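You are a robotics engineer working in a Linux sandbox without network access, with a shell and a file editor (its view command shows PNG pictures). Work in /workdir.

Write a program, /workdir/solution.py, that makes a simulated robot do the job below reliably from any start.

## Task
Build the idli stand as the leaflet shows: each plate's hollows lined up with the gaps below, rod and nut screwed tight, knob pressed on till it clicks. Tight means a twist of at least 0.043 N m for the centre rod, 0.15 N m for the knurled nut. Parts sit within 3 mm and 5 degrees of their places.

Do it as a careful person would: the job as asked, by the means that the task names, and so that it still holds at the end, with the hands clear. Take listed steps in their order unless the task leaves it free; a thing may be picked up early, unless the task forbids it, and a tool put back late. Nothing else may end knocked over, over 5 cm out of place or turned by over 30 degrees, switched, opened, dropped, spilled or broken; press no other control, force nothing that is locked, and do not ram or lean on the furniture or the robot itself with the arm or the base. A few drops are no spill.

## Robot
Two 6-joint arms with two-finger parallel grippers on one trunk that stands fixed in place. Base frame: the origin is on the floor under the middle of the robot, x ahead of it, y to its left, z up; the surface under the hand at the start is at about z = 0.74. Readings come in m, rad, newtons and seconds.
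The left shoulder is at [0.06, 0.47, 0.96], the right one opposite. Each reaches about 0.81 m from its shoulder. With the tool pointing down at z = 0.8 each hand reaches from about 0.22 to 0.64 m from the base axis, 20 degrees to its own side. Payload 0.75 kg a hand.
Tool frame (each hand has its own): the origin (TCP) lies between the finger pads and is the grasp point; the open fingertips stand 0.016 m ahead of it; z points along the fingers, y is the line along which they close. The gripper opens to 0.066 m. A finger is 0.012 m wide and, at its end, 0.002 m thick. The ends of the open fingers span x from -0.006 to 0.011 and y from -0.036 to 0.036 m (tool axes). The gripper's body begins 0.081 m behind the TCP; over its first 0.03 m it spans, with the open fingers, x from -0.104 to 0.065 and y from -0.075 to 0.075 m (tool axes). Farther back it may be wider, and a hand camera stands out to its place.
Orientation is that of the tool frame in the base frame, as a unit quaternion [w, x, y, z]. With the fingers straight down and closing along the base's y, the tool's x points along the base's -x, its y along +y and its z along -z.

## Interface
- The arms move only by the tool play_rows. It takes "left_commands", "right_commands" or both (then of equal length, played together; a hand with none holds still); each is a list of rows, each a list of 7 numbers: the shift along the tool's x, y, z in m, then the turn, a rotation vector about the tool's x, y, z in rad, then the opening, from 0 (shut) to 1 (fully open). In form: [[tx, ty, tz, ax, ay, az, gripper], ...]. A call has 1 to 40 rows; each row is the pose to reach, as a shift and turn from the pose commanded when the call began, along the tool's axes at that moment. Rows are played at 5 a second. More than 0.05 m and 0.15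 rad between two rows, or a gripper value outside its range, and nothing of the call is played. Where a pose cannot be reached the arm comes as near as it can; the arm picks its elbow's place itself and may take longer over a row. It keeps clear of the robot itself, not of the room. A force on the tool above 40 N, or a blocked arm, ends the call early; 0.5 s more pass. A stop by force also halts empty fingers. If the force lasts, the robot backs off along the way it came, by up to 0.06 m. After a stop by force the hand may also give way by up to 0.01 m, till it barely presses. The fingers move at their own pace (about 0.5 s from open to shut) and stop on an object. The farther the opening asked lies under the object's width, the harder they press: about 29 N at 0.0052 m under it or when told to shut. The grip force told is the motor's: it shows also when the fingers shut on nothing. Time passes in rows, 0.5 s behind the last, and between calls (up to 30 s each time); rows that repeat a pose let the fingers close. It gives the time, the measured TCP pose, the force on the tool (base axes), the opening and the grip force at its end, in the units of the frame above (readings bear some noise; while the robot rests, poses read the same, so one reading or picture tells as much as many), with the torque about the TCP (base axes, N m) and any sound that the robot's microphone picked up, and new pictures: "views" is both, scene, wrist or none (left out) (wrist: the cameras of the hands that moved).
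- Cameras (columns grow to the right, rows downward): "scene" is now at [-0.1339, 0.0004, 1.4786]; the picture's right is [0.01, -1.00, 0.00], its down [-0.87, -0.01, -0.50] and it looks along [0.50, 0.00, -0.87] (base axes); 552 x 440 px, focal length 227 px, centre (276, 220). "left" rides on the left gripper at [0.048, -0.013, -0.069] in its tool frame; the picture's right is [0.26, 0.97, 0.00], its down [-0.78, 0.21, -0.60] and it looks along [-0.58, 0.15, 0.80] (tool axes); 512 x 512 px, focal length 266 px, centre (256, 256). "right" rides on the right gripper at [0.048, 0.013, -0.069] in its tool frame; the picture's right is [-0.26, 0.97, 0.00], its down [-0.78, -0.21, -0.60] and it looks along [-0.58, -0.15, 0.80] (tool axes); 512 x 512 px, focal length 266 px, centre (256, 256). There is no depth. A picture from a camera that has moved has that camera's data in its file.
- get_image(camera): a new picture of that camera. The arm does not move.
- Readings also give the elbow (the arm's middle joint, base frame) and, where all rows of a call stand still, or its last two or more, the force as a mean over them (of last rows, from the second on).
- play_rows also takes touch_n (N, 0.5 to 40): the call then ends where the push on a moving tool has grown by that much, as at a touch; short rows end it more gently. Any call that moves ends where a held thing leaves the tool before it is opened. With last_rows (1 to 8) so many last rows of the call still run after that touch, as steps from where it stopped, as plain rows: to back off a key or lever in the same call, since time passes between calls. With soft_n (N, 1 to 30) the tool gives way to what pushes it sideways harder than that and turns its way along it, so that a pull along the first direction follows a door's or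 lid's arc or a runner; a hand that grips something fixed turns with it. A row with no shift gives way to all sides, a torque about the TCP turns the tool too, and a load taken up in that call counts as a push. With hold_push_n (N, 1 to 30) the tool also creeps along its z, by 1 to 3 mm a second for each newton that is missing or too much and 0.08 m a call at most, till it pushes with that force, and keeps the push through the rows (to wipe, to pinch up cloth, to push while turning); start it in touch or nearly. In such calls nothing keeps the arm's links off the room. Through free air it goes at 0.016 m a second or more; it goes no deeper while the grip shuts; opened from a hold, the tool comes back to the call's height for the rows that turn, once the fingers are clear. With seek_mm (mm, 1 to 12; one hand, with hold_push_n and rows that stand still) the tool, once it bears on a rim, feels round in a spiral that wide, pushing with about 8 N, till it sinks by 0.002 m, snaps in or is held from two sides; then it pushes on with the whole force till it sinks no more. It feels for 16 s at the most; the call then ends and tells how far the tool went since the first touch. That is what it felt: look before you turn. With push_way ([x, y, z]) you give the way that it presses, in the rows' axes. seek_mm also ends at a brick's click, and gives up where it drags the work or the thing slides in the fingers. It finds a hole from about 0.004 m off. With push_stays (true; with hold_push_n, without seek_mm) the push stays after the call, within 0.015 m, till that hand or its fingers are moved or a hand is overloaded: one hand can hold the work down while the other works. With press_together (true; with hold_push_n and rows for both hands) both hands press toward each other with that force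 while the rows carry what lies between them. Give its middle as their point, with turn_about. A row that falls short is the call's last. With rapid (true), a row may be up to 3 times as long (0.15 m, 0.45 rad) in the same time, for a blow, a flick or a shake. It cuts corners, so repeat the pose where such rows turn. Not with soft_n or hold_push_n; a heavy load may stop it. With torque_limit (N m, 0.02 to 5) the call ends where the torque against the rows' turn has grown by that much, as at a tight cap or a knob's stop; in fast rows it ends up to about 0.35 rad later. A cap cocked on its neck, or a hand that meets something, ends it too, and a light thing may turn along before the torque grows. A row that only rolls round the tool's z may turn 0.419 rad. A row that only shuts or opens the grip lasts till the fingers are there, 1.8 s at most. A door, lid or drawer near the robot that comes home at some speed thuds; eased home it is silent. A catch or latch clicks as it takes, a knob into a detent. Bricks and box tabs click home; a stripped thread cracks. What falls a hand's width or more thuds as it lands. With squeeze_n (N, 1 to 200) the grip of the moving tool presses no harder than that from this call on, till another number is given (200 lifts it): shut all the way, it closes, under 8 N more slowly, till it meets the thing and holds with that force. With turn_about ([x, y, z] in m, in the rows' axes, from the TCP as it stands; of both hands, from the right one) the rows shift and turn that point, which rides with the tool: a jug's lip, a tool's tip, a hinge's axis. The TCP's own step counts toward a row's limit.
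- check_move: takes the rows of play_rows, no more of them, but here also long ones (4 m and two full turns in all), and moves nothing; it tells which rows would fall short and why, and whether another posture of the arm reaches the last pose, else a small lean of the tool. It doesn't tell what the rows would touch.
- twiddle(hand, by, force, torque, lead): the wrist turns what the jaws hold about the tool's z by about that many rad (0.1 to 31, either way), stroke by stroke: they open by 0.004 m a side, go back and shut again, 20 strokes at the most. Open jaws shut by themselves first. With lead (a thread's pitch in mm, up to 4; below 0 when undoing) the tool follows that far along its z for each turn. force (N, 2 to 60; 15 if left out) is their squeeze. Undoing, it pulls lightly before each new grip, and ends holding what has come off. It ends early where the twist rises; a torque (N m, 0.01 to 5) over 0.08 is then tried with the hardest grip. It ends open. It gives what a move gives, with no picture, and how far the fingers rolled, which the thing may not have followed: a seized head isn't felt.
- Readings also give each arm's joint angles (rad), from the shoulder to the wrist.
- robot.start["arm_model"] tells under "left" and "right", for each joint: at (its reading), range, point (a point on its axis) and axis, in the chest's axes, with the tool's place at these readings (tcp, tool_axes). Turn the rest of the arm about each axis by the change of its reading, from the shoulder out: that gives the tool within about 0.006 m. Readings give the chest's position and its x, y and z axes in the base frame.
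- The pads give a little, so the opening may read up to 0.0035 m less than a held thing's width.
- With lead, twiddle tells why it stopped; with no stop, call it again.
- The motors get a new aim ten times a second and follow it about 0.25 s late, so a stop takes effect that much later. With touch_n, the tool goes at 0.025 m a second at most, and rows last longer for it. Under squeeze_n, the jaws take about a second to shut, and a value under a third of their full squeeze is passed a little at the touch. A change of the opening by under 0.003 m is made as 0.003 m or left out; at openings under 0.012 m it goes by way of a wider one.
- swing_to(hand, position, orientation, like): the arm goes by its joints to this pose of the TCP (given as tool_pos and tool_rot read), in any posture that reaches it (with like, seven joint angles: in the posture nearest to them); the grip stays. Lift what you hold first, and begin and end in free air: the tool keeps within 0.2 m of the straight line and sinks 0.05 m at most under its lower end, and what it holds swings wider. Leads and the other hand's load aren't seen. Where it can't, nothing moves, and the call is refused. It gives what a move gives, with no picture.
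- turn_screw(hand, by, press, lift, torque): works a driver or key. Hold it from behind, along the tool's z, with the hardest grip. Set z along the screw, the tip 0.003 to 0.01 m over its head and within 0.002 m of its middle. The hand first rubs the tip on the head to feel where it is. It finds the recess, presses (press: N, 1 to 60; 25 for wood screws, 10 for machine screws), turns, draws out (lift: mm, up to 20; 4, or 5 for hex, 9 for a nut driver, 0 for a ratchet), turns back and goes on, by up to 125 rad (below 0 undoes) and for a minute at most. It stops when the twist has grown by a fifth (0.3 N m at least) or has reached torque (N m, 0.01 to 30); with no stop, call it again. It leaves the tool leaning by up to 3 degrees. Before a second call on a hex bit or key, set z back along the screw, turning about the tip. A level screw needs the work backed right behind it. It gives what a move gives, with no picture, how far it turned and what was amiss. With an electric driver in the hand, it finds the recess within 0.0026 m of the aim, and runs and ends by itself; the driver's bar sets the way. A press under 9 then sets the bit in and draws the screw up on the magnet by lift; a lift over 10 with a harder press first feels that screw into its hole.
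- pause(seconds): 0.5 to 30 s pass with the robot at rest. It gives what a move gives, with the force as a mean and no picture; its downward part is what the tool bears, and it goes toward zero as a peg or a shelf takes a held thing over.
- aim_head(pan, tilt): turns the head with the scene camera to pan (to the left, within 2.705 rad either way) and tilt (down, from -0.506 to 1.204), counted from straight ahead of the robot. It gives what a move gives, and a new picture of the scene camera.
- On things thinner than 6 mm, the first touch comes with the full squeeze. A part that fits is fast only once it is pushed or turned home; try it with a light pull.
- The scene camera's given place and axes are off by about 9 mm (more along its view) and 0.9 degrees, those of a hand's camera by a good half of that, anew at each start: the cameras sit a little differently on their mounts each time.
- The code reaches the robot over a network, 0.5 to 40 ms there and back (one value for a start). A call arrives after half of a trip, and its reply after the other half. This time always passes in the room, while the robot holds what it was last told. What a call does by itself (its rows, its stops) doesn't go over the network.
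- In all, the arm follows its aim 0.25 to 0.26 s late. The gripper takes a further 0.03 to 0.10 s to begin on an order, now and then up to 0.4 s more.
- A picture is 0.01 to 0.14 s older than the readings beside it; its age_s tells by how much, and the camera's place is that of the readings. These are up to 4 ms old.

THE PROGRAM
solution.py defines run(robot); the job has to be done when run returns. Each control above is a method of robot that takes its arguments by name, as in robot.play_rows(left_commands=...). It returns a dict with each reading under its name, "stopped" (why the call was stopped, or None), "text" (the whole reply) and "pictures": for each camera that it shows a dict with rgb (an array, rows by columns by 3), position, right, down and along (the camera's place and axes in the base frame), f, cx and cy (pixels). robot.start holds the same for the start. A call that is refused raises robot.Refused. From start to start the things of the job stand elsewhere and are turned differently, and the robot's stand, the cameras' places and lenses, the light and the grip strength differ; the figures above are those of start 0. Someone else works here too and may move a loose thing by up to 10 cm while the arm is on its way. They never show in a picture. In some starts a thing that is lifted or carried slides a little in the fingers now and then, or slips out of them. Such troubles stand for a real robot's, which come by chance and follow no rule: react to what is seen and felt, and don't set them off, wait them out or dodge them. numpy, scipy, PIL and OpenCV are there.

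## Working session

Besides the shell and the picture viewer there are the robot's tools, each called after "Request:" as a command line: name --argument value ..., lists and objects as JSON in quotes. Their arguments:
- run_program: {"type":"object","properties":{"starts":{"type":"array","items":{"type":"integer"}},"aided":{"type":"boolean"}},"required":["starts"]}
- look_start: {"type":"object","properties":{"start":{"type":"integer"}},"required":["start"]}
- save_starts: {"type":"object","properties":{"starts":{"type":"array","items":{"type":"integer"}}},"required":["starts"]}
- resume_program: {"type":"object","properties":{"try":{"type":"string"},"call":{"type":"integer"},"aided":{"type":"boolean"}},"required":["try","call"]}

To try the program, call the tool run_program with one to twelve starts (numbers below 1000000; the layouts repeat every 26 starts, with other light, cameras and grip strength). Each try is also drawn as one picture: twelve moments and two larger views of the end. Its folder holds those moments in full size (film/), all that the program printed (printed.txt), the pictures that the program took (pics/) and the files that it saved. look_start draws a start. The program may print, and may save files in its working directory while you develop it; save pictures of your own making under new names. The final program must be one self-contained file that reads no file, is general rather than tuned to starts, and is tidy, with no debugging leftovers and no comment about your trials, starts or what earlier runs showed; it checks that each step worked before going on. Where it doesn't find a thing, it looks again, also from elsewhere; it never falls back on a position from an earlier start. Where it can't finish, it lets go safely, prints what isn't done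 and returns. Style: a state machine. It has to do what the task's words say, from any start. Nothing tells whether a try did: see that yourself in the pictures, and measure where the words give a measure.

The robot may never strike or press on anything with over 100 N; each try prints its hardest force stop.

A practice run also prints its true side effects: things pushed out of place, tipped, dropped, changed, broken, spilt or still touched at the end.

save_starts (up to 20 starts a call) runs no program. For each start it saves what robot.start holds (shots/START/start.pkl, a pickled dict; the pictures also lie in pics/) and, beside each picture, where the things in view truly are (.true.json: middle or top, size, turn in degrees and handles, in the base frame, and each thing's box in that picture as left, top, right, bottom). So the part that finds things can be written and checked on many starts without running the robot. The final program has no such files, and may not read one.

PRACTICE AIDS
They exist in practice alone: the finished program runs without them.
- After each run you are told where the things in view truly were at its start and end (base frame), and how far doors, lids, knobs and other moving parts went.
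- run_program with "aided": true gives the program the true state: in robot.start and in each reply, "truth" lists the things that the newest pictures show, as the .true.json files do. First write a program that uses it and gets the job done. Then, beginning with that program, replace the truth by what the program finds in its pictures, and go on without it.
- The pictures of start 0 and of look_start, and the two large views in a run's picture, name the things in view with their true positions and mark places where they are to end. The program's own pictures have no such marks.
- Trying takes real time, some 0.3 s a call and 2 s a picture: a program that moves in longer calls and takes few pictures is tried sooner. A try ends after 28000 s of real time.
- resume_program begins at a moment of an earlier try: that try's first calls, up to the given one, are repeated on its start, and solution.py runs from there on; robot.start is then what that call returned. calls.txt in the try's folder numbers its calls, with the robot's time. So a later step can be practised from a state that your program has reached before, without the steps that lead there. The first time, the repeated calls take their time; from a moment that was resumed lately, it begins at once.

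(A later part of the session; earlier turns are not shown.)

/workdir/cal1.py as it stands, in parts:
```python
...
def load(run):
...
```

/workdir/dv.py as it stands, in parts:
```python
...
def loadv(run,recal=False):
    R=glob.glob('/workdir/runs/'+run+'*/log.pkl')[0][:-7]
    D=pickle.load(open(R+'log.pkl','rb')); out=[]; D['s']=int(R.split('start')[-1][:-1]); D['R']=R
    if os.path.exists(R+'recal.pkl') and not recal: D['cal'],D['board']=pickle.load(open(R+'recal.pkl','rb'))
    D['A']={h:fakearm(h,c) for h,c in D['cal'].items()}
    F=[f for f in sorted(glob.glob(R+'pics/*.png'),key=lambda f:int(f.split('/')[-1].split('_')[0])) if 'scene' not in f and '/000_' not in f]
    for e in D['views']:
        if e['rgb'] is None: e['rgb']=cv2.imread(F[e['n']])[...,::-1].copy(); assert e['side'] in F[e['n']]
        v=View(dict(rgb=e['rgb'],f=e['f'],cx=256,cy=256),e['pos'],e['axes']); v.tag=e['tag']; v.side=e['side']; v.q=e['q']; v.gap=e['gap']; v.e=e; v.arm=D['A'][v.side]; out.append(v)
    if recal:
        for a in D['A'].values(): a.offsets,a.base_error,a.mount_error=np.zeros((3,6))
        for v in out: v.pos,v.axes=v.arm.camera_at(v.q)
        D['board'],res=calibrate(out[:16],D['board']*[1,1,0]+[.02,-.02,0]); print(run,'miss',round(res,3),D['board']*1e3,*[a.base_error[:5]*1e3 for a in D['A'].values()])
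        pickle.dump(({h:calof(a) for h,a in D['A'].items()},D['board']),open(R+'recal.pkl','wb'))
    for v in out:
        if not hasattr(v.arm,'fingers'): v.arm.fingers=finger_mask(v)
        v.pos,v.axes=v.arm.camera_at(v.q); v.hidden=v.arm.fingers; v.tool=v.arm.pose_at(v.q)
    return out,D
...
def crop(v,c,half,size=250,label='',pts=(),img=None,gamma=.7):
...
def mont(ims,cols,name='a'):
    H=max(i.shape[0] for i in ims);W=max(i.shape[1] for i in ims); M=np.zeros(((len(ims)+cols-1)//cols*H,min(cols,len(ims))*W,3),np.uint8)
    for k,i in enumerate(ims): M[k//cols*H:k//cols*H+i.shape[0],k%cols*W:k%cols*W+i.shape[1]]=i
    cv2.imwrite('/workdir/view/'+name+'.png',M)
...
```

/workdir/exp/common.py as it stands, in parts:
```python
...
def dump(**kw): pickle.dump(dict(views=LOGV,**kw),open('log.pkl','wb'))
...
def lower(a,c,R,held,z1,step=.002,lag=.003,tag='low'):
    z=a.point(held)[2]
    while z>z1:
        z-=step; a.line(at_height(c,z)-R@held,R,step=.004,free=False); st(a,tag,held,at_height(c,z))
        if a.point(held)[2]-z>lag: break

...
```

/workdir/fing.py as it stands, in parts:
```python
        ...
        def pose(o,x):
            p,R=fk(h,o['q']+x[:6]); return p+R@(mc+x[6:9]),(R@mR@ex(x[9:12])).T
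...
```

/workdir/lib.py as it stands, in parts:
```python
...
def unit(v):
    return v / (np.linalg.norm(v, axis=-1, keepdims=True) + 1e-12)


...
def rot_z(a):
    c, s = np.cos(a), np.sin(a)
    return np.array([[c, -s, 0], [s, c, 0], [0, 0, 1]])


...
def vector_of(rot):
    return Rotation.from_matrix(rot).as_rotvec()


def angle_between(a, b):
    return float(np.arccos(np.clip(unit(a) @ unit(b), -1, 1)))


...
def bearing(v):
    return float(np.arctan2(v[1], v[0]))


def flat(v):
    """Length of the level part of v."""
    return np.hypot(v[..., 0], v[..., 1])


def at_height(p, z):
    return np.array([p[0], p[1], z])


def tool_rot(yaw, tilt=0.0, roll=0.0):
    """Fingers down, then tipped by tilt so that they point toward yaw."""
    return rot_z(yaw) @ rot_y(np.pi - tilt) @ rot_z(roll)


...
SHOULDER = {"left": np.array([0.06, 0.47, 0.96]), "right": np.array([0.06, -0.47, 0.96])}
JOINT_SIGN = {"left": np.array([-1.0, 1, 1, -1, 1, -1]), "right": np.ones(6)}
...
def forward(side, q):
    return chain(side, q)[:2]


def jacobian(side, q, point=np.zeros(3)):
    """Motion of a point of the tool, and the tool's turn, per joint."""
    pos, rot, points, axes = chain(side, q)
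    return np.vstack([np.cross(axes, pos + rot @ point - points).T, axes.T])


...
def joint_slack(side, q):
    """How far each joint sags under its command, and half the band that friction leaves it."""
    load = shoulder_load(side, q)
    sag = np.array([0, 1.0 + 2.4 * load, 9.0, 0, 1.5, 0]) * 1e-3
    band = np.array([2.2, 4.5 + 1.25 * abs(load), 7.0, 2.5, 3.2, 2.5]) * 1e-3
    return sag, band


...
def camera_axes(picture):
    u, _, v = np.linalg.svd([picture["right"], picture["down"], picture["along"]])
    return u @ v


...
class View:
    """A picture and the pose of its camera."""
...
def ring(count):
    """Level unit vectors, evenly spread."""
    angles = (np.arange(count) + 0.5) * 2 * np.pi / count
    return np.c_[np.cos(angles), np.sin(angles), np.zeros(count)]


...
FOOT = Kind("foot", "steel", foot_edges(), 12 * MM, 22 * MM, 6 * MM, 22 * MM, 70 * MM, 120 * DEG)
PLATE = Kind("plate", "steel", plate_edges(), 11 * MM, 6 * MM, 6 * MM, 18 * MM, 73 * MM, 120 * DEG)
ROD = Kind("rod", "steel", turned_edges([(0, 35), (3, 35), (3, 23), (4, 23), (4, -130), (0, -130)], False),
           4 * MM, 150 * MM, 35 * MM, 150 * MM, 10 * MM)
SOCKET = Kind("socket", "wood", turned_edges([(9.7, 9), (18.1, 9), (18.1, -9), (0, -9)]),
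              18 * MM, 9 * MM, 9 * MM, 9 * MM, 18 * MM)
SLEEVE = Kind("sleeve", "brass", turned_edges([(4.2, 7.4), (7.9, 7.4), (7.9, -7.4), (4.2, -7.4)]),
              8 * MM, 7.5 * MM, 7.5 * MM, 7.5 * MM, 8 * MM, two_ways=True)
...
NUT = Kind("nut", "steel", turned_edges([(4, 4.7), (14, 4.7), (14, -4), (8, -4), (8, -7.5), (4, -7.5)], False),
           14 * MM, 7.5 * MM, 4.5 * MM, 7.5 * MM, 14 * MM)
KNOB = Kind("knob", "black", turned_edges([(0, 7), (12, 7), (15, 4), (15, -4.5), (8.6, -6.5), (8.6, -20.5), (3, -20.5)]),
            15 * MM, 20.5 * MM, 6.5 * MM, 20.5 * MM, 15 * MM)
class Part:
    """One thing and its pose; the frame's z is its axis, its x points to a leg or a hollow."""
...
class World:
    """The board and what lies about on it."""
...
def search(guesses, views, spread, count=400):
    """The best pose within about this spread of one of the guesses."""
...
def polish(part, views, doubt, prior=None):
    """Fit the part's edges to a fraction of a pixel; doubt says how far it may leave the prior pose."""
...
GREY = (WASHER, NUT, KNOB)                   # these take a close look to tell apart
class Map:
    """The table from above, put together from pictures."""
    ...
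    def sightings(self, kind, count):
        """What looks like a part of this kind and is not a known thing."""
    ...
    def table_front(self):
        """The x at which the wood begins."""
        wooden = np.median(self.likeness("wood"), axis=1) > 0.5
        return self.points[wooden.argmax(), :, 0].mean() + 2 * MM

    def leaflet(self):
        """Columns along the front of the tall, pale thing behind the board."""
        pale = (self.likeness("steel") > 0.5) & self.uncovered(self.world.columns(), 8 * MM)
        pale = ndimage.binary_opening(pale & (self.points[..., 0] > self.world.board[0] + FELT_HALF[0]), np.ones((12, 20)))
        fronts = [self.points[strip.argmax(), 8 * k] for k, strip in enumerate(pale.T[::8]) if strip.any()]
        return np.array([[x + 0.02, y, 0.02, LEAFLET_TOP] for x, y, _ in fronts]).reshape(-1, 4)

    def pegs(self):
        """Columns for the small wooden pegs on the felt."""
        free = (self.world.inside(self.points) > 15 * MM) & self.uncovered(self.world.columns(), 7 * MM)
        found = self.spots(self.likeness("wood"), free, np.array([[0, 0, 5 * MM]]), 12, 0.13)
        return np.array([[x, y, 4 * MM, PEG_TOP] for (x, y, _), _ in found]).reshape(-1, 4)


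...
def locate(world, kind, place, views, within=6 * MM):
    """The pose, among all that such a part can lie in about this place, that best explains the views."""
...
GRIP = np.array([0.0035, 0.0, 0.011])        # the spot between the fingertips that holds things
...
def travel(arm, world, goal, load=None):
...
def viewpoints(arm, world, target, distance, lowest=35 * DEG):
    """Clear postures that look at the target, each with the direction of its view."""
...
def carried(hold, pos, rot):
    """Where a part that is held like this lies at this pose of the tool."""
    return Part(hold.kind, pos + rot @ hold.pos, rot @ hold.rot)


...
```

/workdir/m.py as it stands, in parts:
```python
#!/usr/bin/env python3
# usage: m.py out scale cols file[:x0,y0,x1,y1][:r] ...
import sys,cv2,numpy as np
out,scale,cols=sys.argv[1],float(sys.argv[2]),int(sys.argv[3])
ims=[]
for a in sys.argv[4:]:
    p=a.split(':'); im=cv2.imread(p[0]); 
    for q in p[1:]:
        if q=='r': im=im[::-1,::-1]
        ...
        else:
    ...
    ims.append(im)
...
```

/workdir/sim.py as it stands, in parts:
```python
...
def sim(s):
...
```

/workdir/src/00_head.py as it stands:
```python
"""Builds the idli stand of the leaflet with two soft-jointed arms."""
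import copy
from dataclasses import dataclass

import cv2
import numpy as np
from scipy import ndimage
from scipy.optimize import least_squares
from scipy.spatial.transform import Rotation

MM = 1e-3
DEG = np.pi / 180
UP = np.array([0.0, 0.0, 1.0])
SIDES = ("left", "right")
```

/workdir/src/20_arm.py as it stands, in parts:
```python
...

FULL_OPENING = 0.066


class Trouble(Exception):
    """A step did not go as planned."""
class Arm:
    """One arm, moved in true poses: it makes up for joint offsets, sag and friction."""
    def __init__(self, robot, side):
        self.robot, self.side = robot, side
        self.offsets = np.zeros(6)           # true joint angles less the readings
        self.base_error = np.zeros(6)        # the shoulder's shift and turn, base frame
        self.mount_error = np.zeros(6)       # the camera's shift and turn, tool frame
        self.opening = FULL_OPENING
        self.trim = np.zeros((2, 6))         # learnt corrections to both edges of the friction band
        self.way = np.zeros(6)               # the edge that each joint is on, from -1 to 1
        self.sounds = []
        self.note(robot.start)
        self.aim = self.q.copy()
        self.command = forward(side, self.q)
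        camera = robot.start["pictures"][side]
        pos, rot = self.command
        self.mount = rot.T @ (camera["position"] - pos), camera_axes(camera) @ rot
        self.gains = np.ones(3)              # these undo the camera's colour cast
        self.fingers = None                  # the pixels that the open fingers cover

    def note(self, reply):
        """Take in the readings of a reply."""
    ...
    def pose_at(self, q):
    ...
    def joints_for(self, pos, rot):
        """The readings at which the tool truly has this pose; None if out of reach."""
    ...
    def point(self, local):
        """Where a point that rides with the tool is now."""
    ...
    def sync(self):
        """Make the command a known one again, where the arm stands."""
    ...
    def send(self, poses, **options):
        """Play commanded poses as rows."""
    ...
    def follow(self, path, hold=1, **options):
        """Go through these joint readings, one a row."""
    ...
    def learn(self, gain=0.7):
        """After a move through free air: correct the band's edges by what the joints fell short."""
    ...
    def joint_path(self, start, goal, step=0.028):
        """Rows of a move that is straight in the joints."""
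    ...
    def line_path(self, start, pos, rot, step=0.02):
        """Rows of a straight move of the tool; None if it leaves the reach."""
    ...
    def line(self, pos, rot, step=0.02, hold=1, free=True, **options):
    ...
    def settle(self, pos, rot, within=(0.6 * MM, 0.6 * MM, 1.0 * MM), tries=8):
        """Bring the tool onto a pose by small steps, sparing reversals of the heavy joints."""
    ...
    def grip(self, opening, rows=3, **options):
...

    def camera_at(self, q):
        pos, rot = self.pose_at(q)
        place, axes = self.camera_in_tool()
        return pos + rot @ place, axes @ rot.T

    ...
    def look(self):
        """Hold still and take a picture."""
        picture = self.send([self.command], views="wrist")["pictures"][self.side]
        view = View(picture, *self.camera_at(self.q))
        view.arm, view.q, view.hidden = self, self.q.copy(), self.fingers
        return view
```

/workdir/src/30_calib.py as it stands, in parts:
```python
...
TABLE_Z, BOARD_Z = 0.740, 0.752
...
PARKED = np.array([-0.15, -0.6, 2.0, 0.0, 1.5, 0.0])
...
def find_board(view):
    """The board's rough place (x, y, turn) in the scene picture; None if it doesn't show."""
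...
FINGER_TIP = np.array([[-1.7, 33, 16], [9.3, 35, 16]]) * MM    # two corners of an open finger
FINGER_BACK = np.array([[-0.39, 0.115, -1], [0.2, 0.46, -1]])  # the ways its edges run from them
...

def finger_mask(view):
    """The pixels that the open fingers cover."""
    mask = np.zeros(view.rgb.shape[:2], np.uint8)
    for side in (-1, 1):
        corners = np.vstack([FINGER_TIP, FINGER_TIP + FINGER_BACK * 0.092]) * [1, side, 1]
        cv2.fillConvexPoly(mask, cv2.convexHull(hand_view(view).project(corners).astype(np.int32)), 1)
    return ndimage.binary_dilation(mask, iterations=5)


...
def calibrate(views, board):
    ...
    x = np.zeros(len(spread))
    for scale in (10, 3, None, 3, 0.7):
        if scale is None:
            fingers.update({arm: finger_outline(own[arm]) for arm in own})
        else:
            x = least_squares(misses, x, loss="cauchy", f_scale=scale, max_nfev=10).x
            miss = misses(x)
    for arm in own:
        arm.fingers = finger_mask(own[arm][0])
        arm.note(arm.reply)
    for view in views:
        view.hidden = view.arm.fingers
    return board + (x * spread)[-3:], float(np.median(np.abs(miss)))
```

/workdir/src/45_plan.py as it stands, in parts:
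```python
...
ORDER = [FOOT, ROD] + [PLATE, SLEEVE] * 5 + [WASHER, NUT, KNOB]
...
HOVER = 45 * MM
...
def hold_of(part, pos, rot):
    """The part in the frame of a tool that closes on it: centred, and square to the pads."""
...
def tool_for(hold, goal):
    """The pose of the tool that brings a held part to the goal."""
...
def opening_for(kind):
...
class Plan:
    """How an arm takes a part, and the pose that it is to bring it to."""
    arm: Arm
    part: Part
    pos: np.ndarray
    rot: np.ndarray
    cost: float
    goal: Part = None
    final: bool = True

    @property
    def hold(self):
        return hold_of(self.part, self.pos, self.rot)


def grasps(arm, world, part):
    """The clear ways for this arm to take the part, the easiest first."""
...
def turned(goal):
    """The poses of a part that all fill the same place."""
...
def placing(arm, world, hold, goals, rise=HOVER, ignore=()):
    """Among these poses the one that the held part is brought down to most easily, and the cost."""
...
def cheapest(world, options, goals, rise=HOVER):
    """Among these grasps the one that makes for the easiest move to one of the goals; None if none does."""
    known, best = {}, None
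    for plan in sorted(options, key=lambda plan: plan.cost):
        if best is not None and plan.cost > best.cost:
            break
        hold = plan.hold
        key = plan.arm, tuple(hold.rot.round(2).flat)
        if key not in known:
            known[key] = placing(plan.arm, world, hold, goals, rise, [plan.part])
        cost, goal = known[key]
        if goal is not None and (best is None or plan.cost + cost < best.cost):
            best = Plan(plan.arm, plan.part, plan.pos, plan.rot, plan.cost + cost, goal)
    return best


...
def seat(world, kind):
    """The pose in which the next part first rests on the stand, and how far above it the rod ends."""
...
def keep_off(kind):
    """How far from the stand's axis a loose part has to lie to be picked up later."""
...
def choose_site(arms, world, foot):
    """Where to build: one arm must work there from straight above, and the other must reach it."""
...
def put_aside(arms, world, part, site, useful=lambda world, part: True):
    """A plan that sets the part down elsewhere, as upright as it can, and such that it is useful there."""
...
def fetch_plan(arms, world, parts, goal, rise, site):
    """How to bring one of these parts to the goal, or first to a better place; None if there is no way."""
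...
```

```bash
cd /workdir
python3 - <<'E'
p='/workdir/src/20_arm.py'; s=open(p).read()
s=s.replace('''        self.gains = np.ones(3)              # these undo the camera's colour cast
        self.fingers = None                  # the pixels that the open fingers cover
''','''        self.gains = np.ones(3)              # these undo the camera's colour cast
''')
s=s.replace('''        view.arm, view.q, view.hidden = self, self.q.copy(), self.fingers
        return view
''','''        view.arm, view.q = self, self.q.copy()
        view.hidden = finger_mask(view, self.gap)
        return view
''')
s=s.replace('''    def camera_at(self, q):''','''    def bear_down(self, force, q):
        """Stay at these readings and press down on what the tool holds or touches."""
        sag, band = joint_slack(self.side, q)
        lean = jacobian(self.side, q + self.offsets)[:3].T @ (-force * UP) / JOINT_STIFFNESS
        lean[1] += band[1] * (force > 0)
        self.way[:], self.aim = 0, q.copy()
        return self.send([forward(self.side, q - sag + self.trim.mean(0) * [0, 1, 1, 0, 0, 0] + lean)] * 2)

    @property
    def rolled(self):
        """How far the wrist is rolled; more screws in."""
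        return self.q[5] * JOINT_SIGN[self.side][5]

    def roll(self, angle, step=0.4, **options):
        pos, rot = self.command
        count = int(abs(angle) / step) + 1
        reply = self.send([(pos, rot @ rot_z(angle * (k + 1) / count)) for k in range(count)], **options)
        self.aim = np.r_[self.aim[:5], self.q[5]]
        return reply

    def camera_at(self, q):''')
s=s.replace('''FULL_OPENING = 0.066
''','''FULL_OPENING = 0.066
JOINT_STIFFNESS = np.array([43, 265, 227, 10.4, 37, 10.4])     # N m per rad
''')
open(p,'w').write(s)
p='/workdir/src/30_calib.py'; s=open(p).read()
s=s.replace('''def finger_mask(view):
    """The pixels that the open fingers cover."""
    mask = np.zeros(view.rgb.shape[:2], np.uint8)
    for side in (-1, 1):
        corners = np.vstack([FINGER_TIP, FINGER_TIP + FINGER_BACK * 0.092]) * [1, side, 1]
''','''def finger_mask(view, gap=FULL_OPENING):
    """The pixels that the fingers cover."""
    mask = np.zeros(view.rgb.shape[:2], np.uint8)
    for side in (-1, 1):
        corners = (np.vstack([FINGER_TIP, FINGER_TIP + FINGER_BACK * 0.092]) - [0, (FULL_OPENING - gap) / 2, 0]) * [1, side, 1]
''')
s=s.replace('''        arm.fingers = finger_mask(own[arm][0])
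''','').replace("view.hidden = view.arm.fingers","view.hidden = finger_mask(view)")
open(p,'w').write(s)
E
cat > src/50_hands.py <<'E'
# ----------------------------------------------------------------- handling

def load_of(hold):
    """Spheres that fill a held part, in the tool frame."""
    spheres = hold.spheres()
    return np.c_[hold.pos + spheres[:, :3] @ hold.rot.T, spheres[:, 3]]


def go_to(arm, world, pos, rot, hold=None):
    goal = arm.joints_for(pos, rot)
    if goal is None:
        raise Trouble("a pose is out of reach")
    travel(arm, world, goal, hold and load_of(hold))


def look_at(arm, world, target, distance, earlier=None):
    """A close picture of the target: from above, or from well aside of an earlier one."""
    def cost(choice):
        q, ray = choice
        aspect = angle_between(ray, -UP) if earlier is None else abs(angle_between(ray, target - earlier.pos) - 0.7)
        return 2 * aspect + 0.3 * np.abs(q - arm.aim).max() + 0.2 * abs(q[5])

    for farther in (0.0, 0.05, 0.1):
        choices = viewpoints(arm, world, target, distance + farther)
        if choices:
            arm.opening = FULL_OPENING
            travel(arm, world, min(choices, key=cost)[0])
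            return arm.look()
    raise Trouble("the %s arm finds no place to look from" % arm.side)


def holds(arm, kind):
    return abs(arm.gap + 1 * MM - 2 * kind.radius) < 2.5 * MM


def check_hold(arm, kind):
    if not holds(arm, kind):
        raise Trouble("the %s is not in the fingers" % kind.name)


def close_on(arm, part, pos, rot):
    """Come down on the part with the fingers just wide enough, and shut them; gives the hold."""
    arm.opening = opening_for(part.kind)
    arm.line(pos + 20 * MM * UP, rot, step=0.012)
    arm.settle(pos + 20 * MM * UP, rot, within=(1.5 * MM, 1.5 * MM, 2.5 * MM))
    arm.line(pos + 3 * MM * UP, rot, step=0.007)
    arm.settle(pos + 0.5 * MM * UP, rot)
    arm.grip(0)
    check_hold(arm, part.kind)
    return hold_of(part, arm.pos, arm.rot)


def press_down(arm, pos, rot, step=0.006):
    """Go down to this pose without insisting; gives how far short of it the tool stays."""
    arm.line(pos, rot, step=step, free=False)
    return arm.pos[2] - pos[2]


def let_go(arm, kind):
    """Ease off, open the fingers and draw them clear."""
    arm.bear_down(0, arm.q)
    arm.grip(opening_for(kind))
    back = unit(UP - arm.rot[:, 2]) if arm.rot[2, 2] > -0.9 else UP
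    for way in (back, UP):
        path = arm.line_path(arm.aim, arm.pos + way * HOVER, arm.rot, step=0.012)
        if path:
            arm.follow(path)
            arm.learn()
            return
E
cat > src/60_job.py <<'E'
# ------------------------------------------------------------ state machine

class State(Enum):
    CALIBRATE = auto()
    SURVEY = auto()
    CHOOSE = auto()
    PICK = auto()
    SET_DOWN = auto()
    PLANT_ROD = auto()
    THREAD = auto()
    INSPECT = auto()
    SCREW = auto()
    PRESS = auto()
    RECOVER = auto()
    DONE = auto()


class Job:
    """The states; each does one step, checks it and names the next."""

    def __init__(self, robot):
        self.robot = robot
        self.arms = [Arm(robot, side) for side in SIDES]
        self.world = self.site = self.plan = self.hold = self.views = None
        self.working = None                  # the arm that is not parked
        self.witness = None                  # the arm that last saw the stand

    def use(self, arm):
        """Park the other arm, so that only one is over the board."""
        if self.working not in (None, arm):
            travel(self.working, self.world, PARKED)
        self.working = arm
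        return arm

    def nearest(self, place):
        return min(self.arms, key=lambda arm: flat(place - SHOULDER[arm.side]))

    def calibrate(self):
        for arm in self.arms:
            arm.sync()
        for arm in self.arms:
            arm.follow(arm.joint_path(arm.aim, PARKED))
        picture = self.robot.get_image(camera="scene")["pictures"]["scene"]
        board = find_board(View(picture, np.array(picture["position"]), camera_axes(picture)))
        self.views = []
        for arm in self.arms:
            for q in SURVEY:
                arm.follow(arm.joint_path(arm.aim, q))
                self.views.append(arm.look())
            arm.follow(arm.joint_path(arm.aim, PARKED))
        board, miss = calibrate(self.views, board)
        self.world = World(board)
        return State.SURVEY

    def survey(self):
        world = self.world
        table = Map(world, self.views)
        self.views = None
        world.front = table.table_front()
        for kind in (PLATE, FOOT, SOCKET, SLEEVE):
            world.loose += table.sightings(kind, max(ORDER.count(kind), 1))
        world.posts = table.leaflet()
        greys = table.sightings(NUT, 5)
        world.loose += greys[:3]
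        world.posts = np.vstack([world.posts, table.pegs()])
        socket = next(part for part in world.loose if part.kind is SOCKET)
        world.loose.remove(socket)
        world.posts = np.vstack([world.posts, [*socket.pos[:2], SOCKET.radius, socket.pos[2] + SOCKET.above]])
        world.loose.append(Part(ROD, at_height(socket.pos, BOARD_Z + ROD.rest)))
        for guess in sorted(greys[:3], key=lambda part: part.pos[1]):
            arm = self.use(self.nearest(guess.pos))
            views = [look_at(arm, world, guess.pos, 0.15)]
            views.append(look_at(arm, world, guess.pos, 0.15, views[0]))
            world.loose.remove(guess)
            world.loose.append(max((locate(world, kind, guess.pos, views) for kind in GREY), key=lambda part: part.score))
        return State.CHOOSE

    def choose(self):
        world = self.world
        if len(world.built) == len(ORDER):
            return State.DONE
        kind = ORDER[len(world.built)]
        parts = [part for part in world.loose if part.kind is kind]
        if kind is FOOT:
            self.site = self.site or choose_site(self.arms, world, parts[0])
            for part in world.loose:
                if part.kind not in (FOOT, ROD) and flat(part.pos - self.site.pos) < keep_off(part.kind):
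                    self.plan = put_aside(self.arms, world, part, self.site)
                    return State.PICK
        goal, rise = (self.site, 0.0) if kind is FOOT else seat(world, kind)
        self.plan = fetch_plan(self.arms, world, parts, goal, rise, self.site)
        if self.plan is None:
            raise Trouble("no way to bring the %s" % kind.name)
        return State.PICK

    def see_stand(self, arm):
        """Look at the stand and take its place from its topmost wide part."""
        world = self.world
        wide = [part for part in world.built if part.kind.period][-1]
        view = look_at(arm, world, wide.pos, 0.21)
        seen = polish(search([wide], [view], [0.008, 0.008, 0, 0, 0, 0.2], 1200), [view], [0.003, 0.003, 0.4 * MM, 0, 0, 0.1])
        for part in world.built:
            part.pos = at_height(seen.pos, part.pos[2])
        wide.rot = seen.rot
        self.witness = arm
        return seen

    def sight(self, part, views):
        """Where the part lies now."""
        if part.kind is ROD:
            socket = locate(self.world, SOCKET, part.pos, views)
            seen = Part(ROD, at_height(socket.pos, part.pos[2]))
            seen.match = socket.match
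        else:
            seen = locate(self.world, part.kind, part.pos, views)
        part.pos, part.rot, part.match = seen.pos, seen.rot, seen.match

    def replan(self):
        """The same move, with the grasp fitted to the part's newest pose."""
        old, arm, world = self.plan, self.plan.arm, self.world
        options = grasps(arm, world, old.part)
        for option in options:
            option.cost += 0.7 * np.linalg.norm(vector_of(old.rot.T @ option.rot))
        plan = cheapest(world, options, old.goals, old.rise)
        if plan is None:
            raise Trouble("the %s can't be taken as planned" % old.part.kind.name)
        plan.final, self.plan = old.final, plan
        return plan

    def pick(self):
        world, part, arm = self.world, self.plan.part, self.use(self.plan.arm)
        if world.built and self.plan.final and self.witness is not arm:
            self.see_stand(arm)
        low = at_height(part.pos, min(part.pos[2], BOARD_Z + 0.02))
        views = [look_at(arm, world, low, {PLATE: 0.21, FOOT: 0.21, ROD: 0.26}.get(part.kind, 0.15))]
        self.sight(part, views)
        plan = self.replan()
        go_to(arm, world, plan.pos + (HOVER + 15 * MM * (part.kind is ROD)) * UP, plan.rot)
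        self.sight(part, views + [arm.look()])
        plan = self.replan()
        self.hold = close_on(arm, part, plan.pos, plan.rot)
        world.loose.remove(part)
        arm.line(arm.pos + HOVER * UP, arm.rot, step=0.01)
        check_hold(arm, part.kind)
        arm.look()
        if not plan.final or part.kind is FOOT:
            return State.SET_DOWN
        return State.PLANT_ROD if part.kind is ROD else State.THREAD

    def bring(self, goals, rise):
        """Carry the held part to that far over the handiest of the goals; gives this goal."""
        arm = self.plan.arm
        _, goal = placing(arm, self.world, self.hold, goals, rise)
        if goal is None:
            raise Trouble("no way to place the %s" % self.hold.kind.name)
        pos, rot = tool_for(self.hold, goal)
        go_to(arm, self.world, pos + rise * UP, rot, self.hold)
        check_hold(arm, goal.kind)
        return goal

    def set_down(self):
        arm = self.plan.arm
        goal = self.bring(self.plan.goals, HOVER)
        pos, rot = tool_for(self.hold, goal)
        arm.line(pos + 8 * MM * UP, rot, step=0.012)
        arm.settle(pos + 7 * MM * UP, rot, within=(2 * MM,) * 3)
        press_down(arm, pos - 3 * MM * UP, rot, step=0.004)
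        goal.pos = at_height(arm.point(self.hold.pos), goal.pos[2])
        let_go(arm, goal.kind)
        self.hold = None
        if not self.plan.final:
            self.world.loose.append(goal)
            return State.CHOOSE
        self.world.built.append(goal)
        return State.INSPECT

    def plant_rod(self):
        arm = self.plan.arm
        goal = self.bring(turned(seat(self.world, ROD)[0]), 30 * MM)
        pos, rot = tool_for(self.hold, goal)
        arm.line(pos + 8 * MM * UP, rot, step=0.012)
        arm.settle(pos + 7 * MM * UP, rot)
        arm.look()
        press_down(arm, pos - 8 * MM * UP, rot, step=0.003)
        let_go(arm, ROD)
        self.hold = None
        self.world.built.append(goal)
        return State.SCREW

    def screw(self):
        world, part = self.world, self.world.built[-1]
        arm = self.use(self.nearest(part.pos))
        self.see_stand(arm)
        rots = [tool_rot(bearing(part.pos - SHOULDER[arm.side]), 0, -2.7)]
        rot = rots[0]
        spot = np.array([0, 0, GRIP[2]])
        place = part.pos + UP * (0.02 if part.kind is ROD else 1.5 * MM)
        go_to(arm, world, place + HOVER * UP - rot @ spot, rot)
        arm.opening = 2 * part.kind.radius + 10 * MM
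        arm.line(place + 3 * MM * UP - rot @ spot, rot, step=0.012)
        for stroke in range(20):
            arm.settle(place - rot @ spot, rot)
            arm.grip(0)
            check_hold(arm, part.kind)
            start = arm.rolled
            arm.bear_down(8, arm.q)
            reply = arm.roll(2.8 - start, torque_limit=0.04 if part.kind is ROD else 0.1)
            advance = (arm.rolled - start) / (2 * np.pi) * 1.25 * MM
            place[2] -= advance
            part.pos[2] -= advance
            if reply["stopped"]:
                arm.bear_down(8, arm.q)
                arm.roll(0.3, step=0.1)
                arm.bear_down(0, arm.q)
                break
            arm.bear_down(0, arm.q)
            arm.grip(2 * part.kind.radius + 10 * MM)
            arm.roll(start - arm.rolled)
        let_go(arm, part.kind)
        return State.INSPECT

    def thread(self):
        arm, world, kind = self.plan.arm, self.world, self.hold.kind
        target, rise = seat(world, kind)
        goal = self.bring(turned(target), rise + 30 * MM)
        arm.look()
        pos, rot = tool_for(self.hold, goal)
        arm.line(pos + (rise + 8 * MM) * UP, rot, step=0.012)
        arm.settle(pos + (rise + 6 * MM) * UP, rot)
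        arm.look()
        for depth in (8 * MM, 20 * MM):
            if press_down(arm, pos + max(rise - depth, -3 * MM) * UP, rot, step=0.004) > 5 * MM:
                arm.look()
                raise Trouble("stuck")
        arm.look()
        if rise > 0.03:
            if press_down(arm, pos + 6 * MM * UP, rot, step=0.012) > 6 * MM:
                raise Trouble("stuck")
        press_down(arm, pos - 3 * MM * UP, rot, step=0.004)
        let_go(arm, kind)
        self.hold = None
        world.built.append(goal)
        return {NUT: State.SCREW, KNOB: State.PRESS}.get(kind, State.INSPECT)

    def press(self):
        return State.DONE

    def inspect(self):
        self.see_stand(self.working)
        return State.CHOOSE

    def run(self, state=State.CALIBRATE):
        while state is not State.DONE:
            state = getattr(self, state.name.lower())()


def run(robot):
    Job(robot).run()
E
python3 - <<'E'
p='/workdir/src/45_plan.py'; s=open(p).read()
s=s.replace('''    goal: Part = None
    final''','''    goal: Part = None
    goals: list = None                       # all the poses that would do
    rise: float = HOVER                      # the height that the part comes down from
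    final''').replace("plan.cost + cost, goal)","plan.cost + cost, goal, goals, rise)")
open(p,'w').write(s)
p='/workdir/src/00_head.py'; s=open(p).read()
s=s.replace("from dataclasses import dataclass\n","from dataclasses import dataclass\nfrom enum import Enum, auto\n")
open(p,'w').write(s)
E
cat > exp/log.py <<'E'
# ---- dev harness
import pickle,io,base64,traceback,sys,time
np.set_printoptions(precision=1,suppress=True,linewidth=190)
CALLS=[0]; NPIC=[0]; LOGV=[]; CKPT={}; JOB=[None]; G=globals(); LOG=[]
def say(*a,out=False):
    t=' '.join(str(x) for x in a); LOG.append(t)
    if out: print(t)
class Wrap:
    def __init__(s,r): s.r=r; s.start=r.start; s.Refused=r.Refused; s.last=r.start
    def __getattr__(s,n):
        f=getattr(s.r,n)
        def g(**k):
            CALLS[0]+=1; r=f(**k); s.last=r
            x=' / '.join(l for l in r['text'].splitlines() if not l.startswith(('left','right','chest','head','clock')))
            if x or r['stopped']: say('      >>',x[:300])
            return r
        return g
class Pk(pickle.Pickler):
    def persistent_id(s,o):
        if isinstance(o,Wrap): return 'robot'
        if isinstance(o,Kind): return o.name.upper()
        if isinstance(o,type) and G.get(o.__name__) is o: return o.__name__
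        if isinstance(o,dict) and 'clock' in o: return 'reply'
        if isinstance(o,View): return 'none'
def freeze(o):
    b=io.BytesIO(); Pk(b).dump(o); return b.getvalue()
def thaw(b,robot):
    u=pickle.Unpickler(io.BytesIO(b)); u.persistent_load=lambda n:{'robot':robot,'reply':robot and robot.start,'none':None}[n] if n.islower() else G[n]; return u.load()
def dsc(p):
    t=angle_between(p.axis,UP)/DEG
    return f"{p.kind.name} {p.pos/MM} y{p.yaw/DEG:.0f}"+(f" t{t:.0f}@{bearing(p.axis)/DEG:.0f}" if t>.5 else '')+f" m{p.match:.2f}"
def pitch_of(h): return np.arctan2(-h.rot[0,2],-h.rot[2,2])
def after(owner,name,f):
    get,put=(G.get,G.__setitem__) if owner is None else (lambda n:getattr(owner,n),lambda n,v:setattr(owner,n,v))
    try: old=get(name)
    except AttributeError: return
    if old is None: return
    def new(*a,**k):
        r=old(*a,**k); f(r,*a,**k); return r
    put(name,new)
def tru(r,near=None):
    for t in r.get('truth') or []:
        if near is None or flat(np.array(t['centre'])-near)<.04 and 'board' not in t['name']: say('        T',t['name'][-6:],(np.array(t['centre'])/MM).round().astype(int),t['yaw'],t['tilt'],t['foot_top_z'])
def _look(v,a):
    j=JOB[0]; LOGV.append(dict(n=NPIC[0],side=a.side,q=v.q,f=v.f,gap=a.gap,state=j.state_name,job=freeze(j),truth=a.reply.get('truth'),call=CALLS[0])); say('    pic',NPIC[0],a.side[0]); NPIC[0]+=1
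after(Arm,'look',_look)
def ft(a): return f"F{a.force} Tz{a.torque[2]:.2f} gap{a.gap/MM:.1f} fg{a.reply[a.side+'_finger_force']}"
after(None,'press_down',lambda r,a,pos,rot,**k:say('    down z%.1f'%(pos[2]/MM),(a.pos-pos)/MM,ft(a)))
after(Arm,'settle',lambda r,a,pos,rot,**k:say('    settle',r/MM,'%.1fdeg'%(np.linalg.norm(vector_of(rot@a.rot.T))/DEG)))
after(Arm,'grip',lambda r,a,o,**k:say('    grip %.0f z%.1f'%(o/MM,a.pos[2]/MM),ft(a)))
after(Arm,'roll',lambda r,a,o,**k:say('    roll %.2f -> %.2f'%(o,a.rolled),a.pos/MM,ft(a)))
after(None,'travel',lambda r,a,w,q,*k:say('    travel miss',(a.pos-a.pose_at(q)[0])/MM) if np.linalg.norm(a.pos-a.pose_at(q)[0])>.005 else None)
after(Job,'sight',lambda r,j,p,v,*k:say('    saw',dsc(p)))
after(Job,'see_stand',lambda r,j,a,*k:(say('    stand',dsc(r)),VERBOSE and tru(a.reply,r.pos)))
after(Job,'choose',lambda r,j:j.plan and say('    plan',j.plan.arm.side,dsc(j.plan.part),'pitch %.2f cost %.1f'%(pitch_of(j.plan.hold),j.plan.cost),'' if j.plan.final else 'aside '+dsc(j.plan.goal)))
after(Job,'survey',lambda r,j:[say('    found',dsc(p)) for p in j.world.loose])
VERBOSE=False; RESUME=None; STOP=lambda j,s:False
class Halt(BaseException): pass
def hook(name):
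    old=getattr(Job,name)
    def new(j):
        j.state_name=name; n=len(j.world.built) if j.world else 0
        CKPT[CALLS[0]]=CKPT.get(CALLS[0]) or (name,freeze(j)); say(f"{j.robot.last['clock']:.0f}s call {CALLS[0]} {name.upper()} built {n}")
        if STOP(j,name): raise Halt
        try: return old(j)
        except Trouble as e: say(f'  TROUBLE call {CALLS[0]} {name} built {n}:',e,out=True); raise
    setattr(Job,name,new)
def run(robot):
    for s in State:
        if hasattr(Job,s.name.lower()) and s.name!='DONE': hook(s.name.lower())
    robot=Wrap(robot); t0=time.process_time()
    try:
        if RESUME:
            CALLS[0]=RESUME[0]; JOB[0]=j=thaw(base64.b64decode(RESUME[2]),robot)
            for a in j.arms: a.note(robot.start)
            G.get('PREP',lambda j:None)(j)
            j.run(State[RESUME[1].upper()])
        else: JOB[0]=j=Job(robot); j.state_name=''; j.run()
    except Halt: pass
    except Exception: say(traceback.format_exc()[-700:],out=True)
    say('END built',len(j.world.built) if j.world else 0,'calls',CALLS[0],'pics',NPIC[0],'clock %.0f cpu %.0f'%(robot.last['clock'],time.process_time()-t0),out=True)
    open('log.txt','w').write('\n'.join(LOG)+'\n'); pickle.dump(dict(views=LOGV,ckpt=CKPT),open('log.pkl','wb'))
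E
cat > mkres.py <<'E'
#!/usr/bin/env python3
# usage: mkres.py RUN CALL [state] -> exp/res.py
import sys,glob,pickle,base64
R=glob.glob('/workdir/runs/'+sys.argv[1]+'*/log.pkl')[0]; C=pickle.load(open(R,'rb'))['ckpt']; c=int(sys.argv[2]); n,b=C[c]
open('/workdir/exp/res.py','w').write('RESUME=%r\n'%((c,sys.argv[3] if len(sys.argv)>3 else n,base64.b64encode(b).decode()),)); print(R,c,n)
E
chmod +x mkres.py; echo "VERBOSE=True" > exp/v.py; ./build.py log v; head -12 runs/024_start27/calls.txt; ls runs/024_start27/pics | head -12
```

```text
1680 lines
1 0.8 s swing_to
2 1.5 s swing_to
3 6.2 s play_rows
4 10.8 s play_rows
5 10.8 s get_image
6 14.4 s play_rows
7 15.1 s play_rows
8 18.9 s play_rows
9 19.6 s play_rows
10 23.9 s play_rows
11 24.7 s play_rows
12 28.0 s play_rows
000_left.json
000_left.png
000_right.json
000_right.png
000_scene.json
000_scene.png
006_scene.json
006_scene.png
008_left.json
008_left.png
011_left.json
011_left.png
```

Request:
run_program --starts '[5]' --aided true

```text
start 5: the program ran to its end; ended at 210 s after 94 calls; force stops 0; side effects: none; picture: runs/025_start5/film.png
truly, at the start (base frame, m): three-legged stand foot middle [0.522, 0.0, 0.766], turned -90.0 degrees; idli plate middle [0.581, 0.35, 0.764], turned -80.0 degrees; spacer sleeve middle [0.34, 0.187, 0.759], turned 167.0 degrees; idli plate middle [0.409, 0.345, 0.764], turned -15.0 degrees; spacer sleeve middle [0.444, -0.112, 0.759], turned -3.0 degrees; idli plate middle [0.57, 0.175, 0.764], turned -50.0 degrees; spacer sleeve middle [0.354, -0.219, 0.759], turned -42.0 degrees; idli plate middle [0.631, -0.293, 0.764], turned 26.0 degrees; spacer sleeve middle [0.45, -0.182, 0.759], turned -5.0 degrees; idli plate middle [0.409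, -0.345, 0.764], turned -65.0 degrees; spacer sleeve middle [0.407, -0.041, 0.759], turned -14.0 degrees; wide washer middle [0.495, -0.135, 0.763], turned -90.0 degrees; centre rod middle [0.395, 0.125, 0.845], turned -90.0 degrees; knurled nut middle [0.338, -0.009, 0.758], turned -13.0 degrees; black lifting knob middle [0.552, -0.125, 0.765], turned -114.0 degrees; green work board middle [0.495, 0.0, 0.755], turned -90.0 degrees
truly, at the end (base frame, m): three-legged stand foot middle [0.422, 0.077, 0.766], turned -80.0 degrees; idli plate middle [0.581, 0.35, 0.764], turned -80.0 degrees; idli plate middle [0.409, 0.345, 0.764], turned -15.0 degrees; spacer sleeve middle [0.444, -0.112, 0.759], turned -3.0 degrees; idli plate middle [0.57, 0.175, 0.764], turned -50.0 degrees; spacer sleeve middle [0.354, -0.219, 0.759], turned -42.0 degrees; idli plate middle [0.631, -0.293, 0.764], turned 26.0 degrees; spacer sleeve middle [0.45, -0.182, 0.759], turned -5.0 degrees; idli plate middle [0.409, -0.345, 0.764], turned -65.0 degrees; spacer sleeve middle [0.407, -0.041, 0.759], turned -14.0 degrees; wide washer middle [0.495, -0.135, 0.763], turned -90.0 degrees; centre rod middle [0.331, 0.136, 0.756], turned -122.0 degrees; knurled nut middle [0.338, -0.009, 0.758], turned -13.0 degrees; black lifting knob middle [0.552, -0.125, 0.765], turned -114.0 degrees; green work board middle [0.495, 0.0, 0.755], turned -90.0 degrees
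  TROUBLE call 94 screw built 2: no clear way for the left arm
660, in new
    try: return old(j)
                ~~~^^^
  File "solution.py", line 1528, in screw
    self.see_stand(arm)
    ~~~~~~~~~~~~~~^^^^^
  File "solution.py", line 1634, in new
    r=old(*a,**k); f(r,*a,**k); return r
  File "solution.py", line 1435, in see_stand
    view = look_at(arm, world, wide.pos, 0.21)
  File "solution.py", line 1293, in look_at
    travel(arm, world, min(choices, key=cost)[0])
    ~~~~~~^^^^^^^^^^^^^^^^^^^^^^^^^^^^^^^^^^^^^^^
  File "solution.py", line 1634, in new
    r=old(*a,**k); f(r,*a,**k); return r
  File "solution.py", line 1029, in travel
    raise Trouble("no clear way for the %s arm" % arm.side)
<run_path>.Trouble: no clear way for the left arm

END built 2 calls 94 pics 31 clock 210 cpu 33
```

```bash
cd /workdir && cat runs/025_start5/log.txt | head -90; ls runs/025_start5/pics | grep png | tail -8
```

```text
0s call 0 CALIBRATE built 0
      >> taken
    pic 0 l
    pic 1 l
    pic 2 l
    pic 3 l
    pic 4 l
    pic 5 l
    pic 6 l
    pic 7 l
    pic 8 r
    pic 9 r
    pic 10 r
    pic 11 r
    pic 12 r
    pic 13 r
    pic 14 r
    pic 15 r
90s call 39 SURVEY built 0
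    pic 16 r
    pic 17 r
    pic 18 r
    pic 19 r
    pic 20 r
    pic 21 r
    found plate [580.7 347.5 770. ] y0 m0.00
    found plate [570.7 173.5 770. ] y0 m0.00
    found plate [ 408.7 -346.5  770. ] y0 m0.00
    found plate [408.7 345.5 770. ] y0 m0.00
    found plate [ 632.7 -292.5  770. ] y0 m0.00
    found foot [534.7  -0.5 774. ] y64 m0.00
    found sleeve [340.7 185.5 759.4] y0 m0.00
    found sleeve [408.7 -40.5 759.4] y0 m0.00
    found sleeve [ 448.7 -182.5  759.4] y0 m0.00
    found sleeve [ 442.7 -112.5  759.4] y0 m0.00
    found sleeve [ 354.7 -220.5  759.4] y0 m0.00
    found rod [394.7 123.5 902. ] y0 m0.00
    found washer [ 494.9 -135.4  762.9] y0 m0.78
    found knob [ 551.8 -125.6  772.1] y-0 m0.41
    found nut [338.4  -9.  759.6] y0 m0.71
137s call 51 CHOOSE built 0
    plan right foot [534.7  -0.5 774. ] y64 m0.00 pitch 0.52 cost 0.2 
137s call 51 PICK built 0
    pic 22 r
    saw foot [535.   -0.3 773.8] y60 m0.75
    pic 23 r
    saw foot [535.1  -0.2 773.5] y60 m0.74
    settle [-1.  -0.7 -1.6] 0.4deg
    settle [-0.2 -0.   0.4] 0.4deg
    grip 0 z789.0 F[ 9.   8.6 -0.9] Tz-0.04 gap22.6 fg23.9
    pic 24 r
156s call 63 SET_DOWN built 0
    travel miss [-3.7 -0.1 -7.2]
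    settle [0.1 0.8 0.8] 0.3deg
    down z786.6 [ 0.4 -0.   2. ] F[-2.3 -3.2  5.1] Tz-0.10 gap22.6 fg24.1
    grip 39 z789.0 F[ 2.9  4.8 -2. ] Tz0.04 gap38.5 fg0.0
164s call 69 INSPECT built 1
    pic 25 r
    stand foot [434.5  79.3 773.8] y70 m0.79
        T d foot [422  77 766] -80.0 0 [0.752, 0.78]
168s call 71 CHOOSE built 1
    plan left rod [394.7 123.5 902. ] y0 m0.00 pitch 0.26 cost 0.0 
168s call 71 PICK built 1
    pic 26 l
    stand foot [434.3  79.4 773.8] y70 m0.54
        T d foot [422  77 766] -80.0 0 [0.752, 0.78]
    pic 27 l
    saw rod [394.9 124.8 902. ] y0 m0.60
    pic 28 l
    saw rod [395.  124.7 902. ] y0 m0.60
    settle [ 0.2 -0.   0.4] 0.4deg
    settle [-0.3  0.2 -0.6] 0.2deg
    grip 0 z916.1 F[ 6.3 -6.7 -0.3] Tz0.02 gap7.0 fg24.1
    pic 29 l
201s call 87 PLANT_ROD built 1
    settle [ 0.4 -0.3 -0.6] 0.1deg
    pic 30 l
    down z936.1 [ 2.1 -2.7  7.2] F[ 5.6 -5.9 12.8] Tz0.03 gap7.0 fg24.2
    grip 23 z943.6 F[-0.1  0.  -0.8] Tz0.01 gap22.9 fg0.1
210s call 94 SCREW built 2
  TROUBLE call 94 screw built 2: no clear way for the left arm
660, in new
    try: return old(j)
                ~~~^^^
  File "solution.py", line 1528, in screw
    self.see_stand(arm)
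    ~~~~~~~~~~~~~~^^^^^
  File "solution.py", line 1634, in new
    r=old(*a,**k); f(r,*a,**k); return r
  File "solution.py", line 1435, in see_stand
070_right.png
079_right.png
088_right.png
092_left.png
094_left.png
097_left.png
107_left.png
110_left.png
```

```bash
cd /workdir && rm -f view/a.png; P=runs/025_start5; ./m.py a 0.8 3 $P/pics/097_left.png:g $P/pics/107_left.png:g $P/pics/110_left.png:g; ls $P/film; sed -n 85,96p $P/calls.txt
```

```text
00_0s.png
01_10s.png
02_23s.png
03_41s.png
04_58s.png
05_74s.png
06_108s.png
07_132s.png
08_152s.png
09_176s.png
10_199s.png
11_210s.png
85 198.8 s play_rows
86 200.5 s play_rows
87 201.2 s play_rows
88 202.6 s play_rows
89 203.7 s play_rows
90 204.4 s play_rows
91 206.3 s play_rows
92 207.3 s play_rows
93 208.6 s play_rows
94 210.1 s play_rows
```

View /workdir/view/a.png

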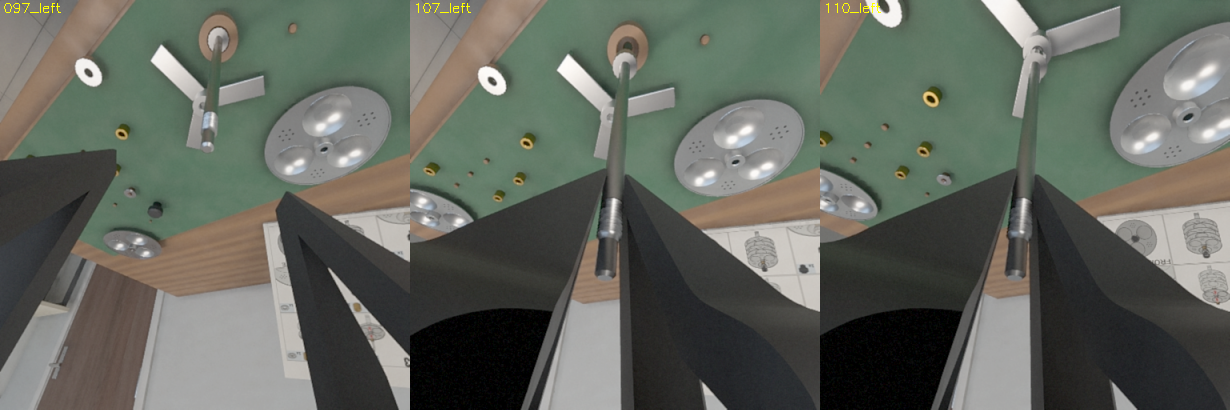

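```bash
cd /workdir && cat > lv.py <<'E'
exec(open('/workdir/dv.py').read())
import io,base64
_s=open('/workdir/exp/log.py').read(); G=globals()
exec(_s[_s.index('def thaw'):_s.index('def after')])
class Run:
    def __init__(s,run):
        s.R=glob.glob('/workdir/runs/'+run+'*/log.pkl')[0][:-7]; s.D=pickle.load(open(s.R+'log.pkl','rb')); s.E=s.D['views']
        F=[f for f in sorted(glob.glob(s.R+'pics/*.png'),key=lambda f:int(f.split('/')[-1].split('_')[0])) if 'scene' not in f and '/000_' not in f]
        s.F=F[len(F)-len(s.E):]
    def job(s,call): return thaw(s.D['ckpt'][call][1],None)
    def __getitem__(s,n):
        e=s.E[n]; j=thaw(e['job'],None); a=j.arms[SIDES.index(e['side'])]; assert e['side'] in s.F[n]
        v=View(dict(rgb=cv2.imread(s.F[n])[...,::-1].copy(),f=e['f'],cx=256,cy=256),*a.camera_at(e['q']))
        v.arm,v.q,v.job,v.e,v.gap,v.tag=a,e['q'],j,e,e['gap'],str(n); v.hidden=finger_mask(v,e['gap']); v.tool=a.pose_at(v.q); return v
    def tour(s,first=0):
        j=thaw(s.E[first+16]['job'],None); V=[s[n] for n in range(first,first+16)]
        for v in V: v.arm=j.arms[SIDES.index(v.arm.side)]; v.pos,v.axes=v.arm.camera_at(v.q); v.hidden=finger_mask(v)
        return V
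def circ(p,r,z,n=24): return p.pos+(ring(n)*r*MM+UP*z*MM)@p.rot.T
E
cat > t.py <<'E'
from lv import *
r=Run('025'); ims=[]
for n in (28,29,30):
    v=r[n]; j=v.job; rod=carried(j.hold,*v.tool) if n>28 else j.plan.part; foot=j.world.built[0]
    c=rod.pos+rod.axis*-.135
    ims.append(crop(v,c,.025,400,str(n),[circ(rod,9.5,-130),circ(foot,12.2,6),circ(rod,4,-150,10)])); print(dsc(rod),c/MM)
for n in (28,29,30):
    v=r[n]; j=v.job; rod=carried(j.hold,*v.tool) if n>28 else j.plan.part
    ims.append(crop(v,rod.pos+rod.axis*.02,.025,400,str(n),[np.vstack([circ(rod,3,35,12),circ(rod,4,23,12),circ(rod,4,7,12)])]))
mont(ims,3)
E
rm -f view/a.png; python3 t.py
```

```text
rod [394.87 124.76 902.  ] y0 m0.60 [394.87 124.76 767.  ]
rod [394.08 125.88 942.7 ] y-49 t1@-29 m0.00 [392.59 126.69 807.71]
rod [433.76  79.69 937.36] y-50 m0.00 [433.84  79.67 802.36]
```

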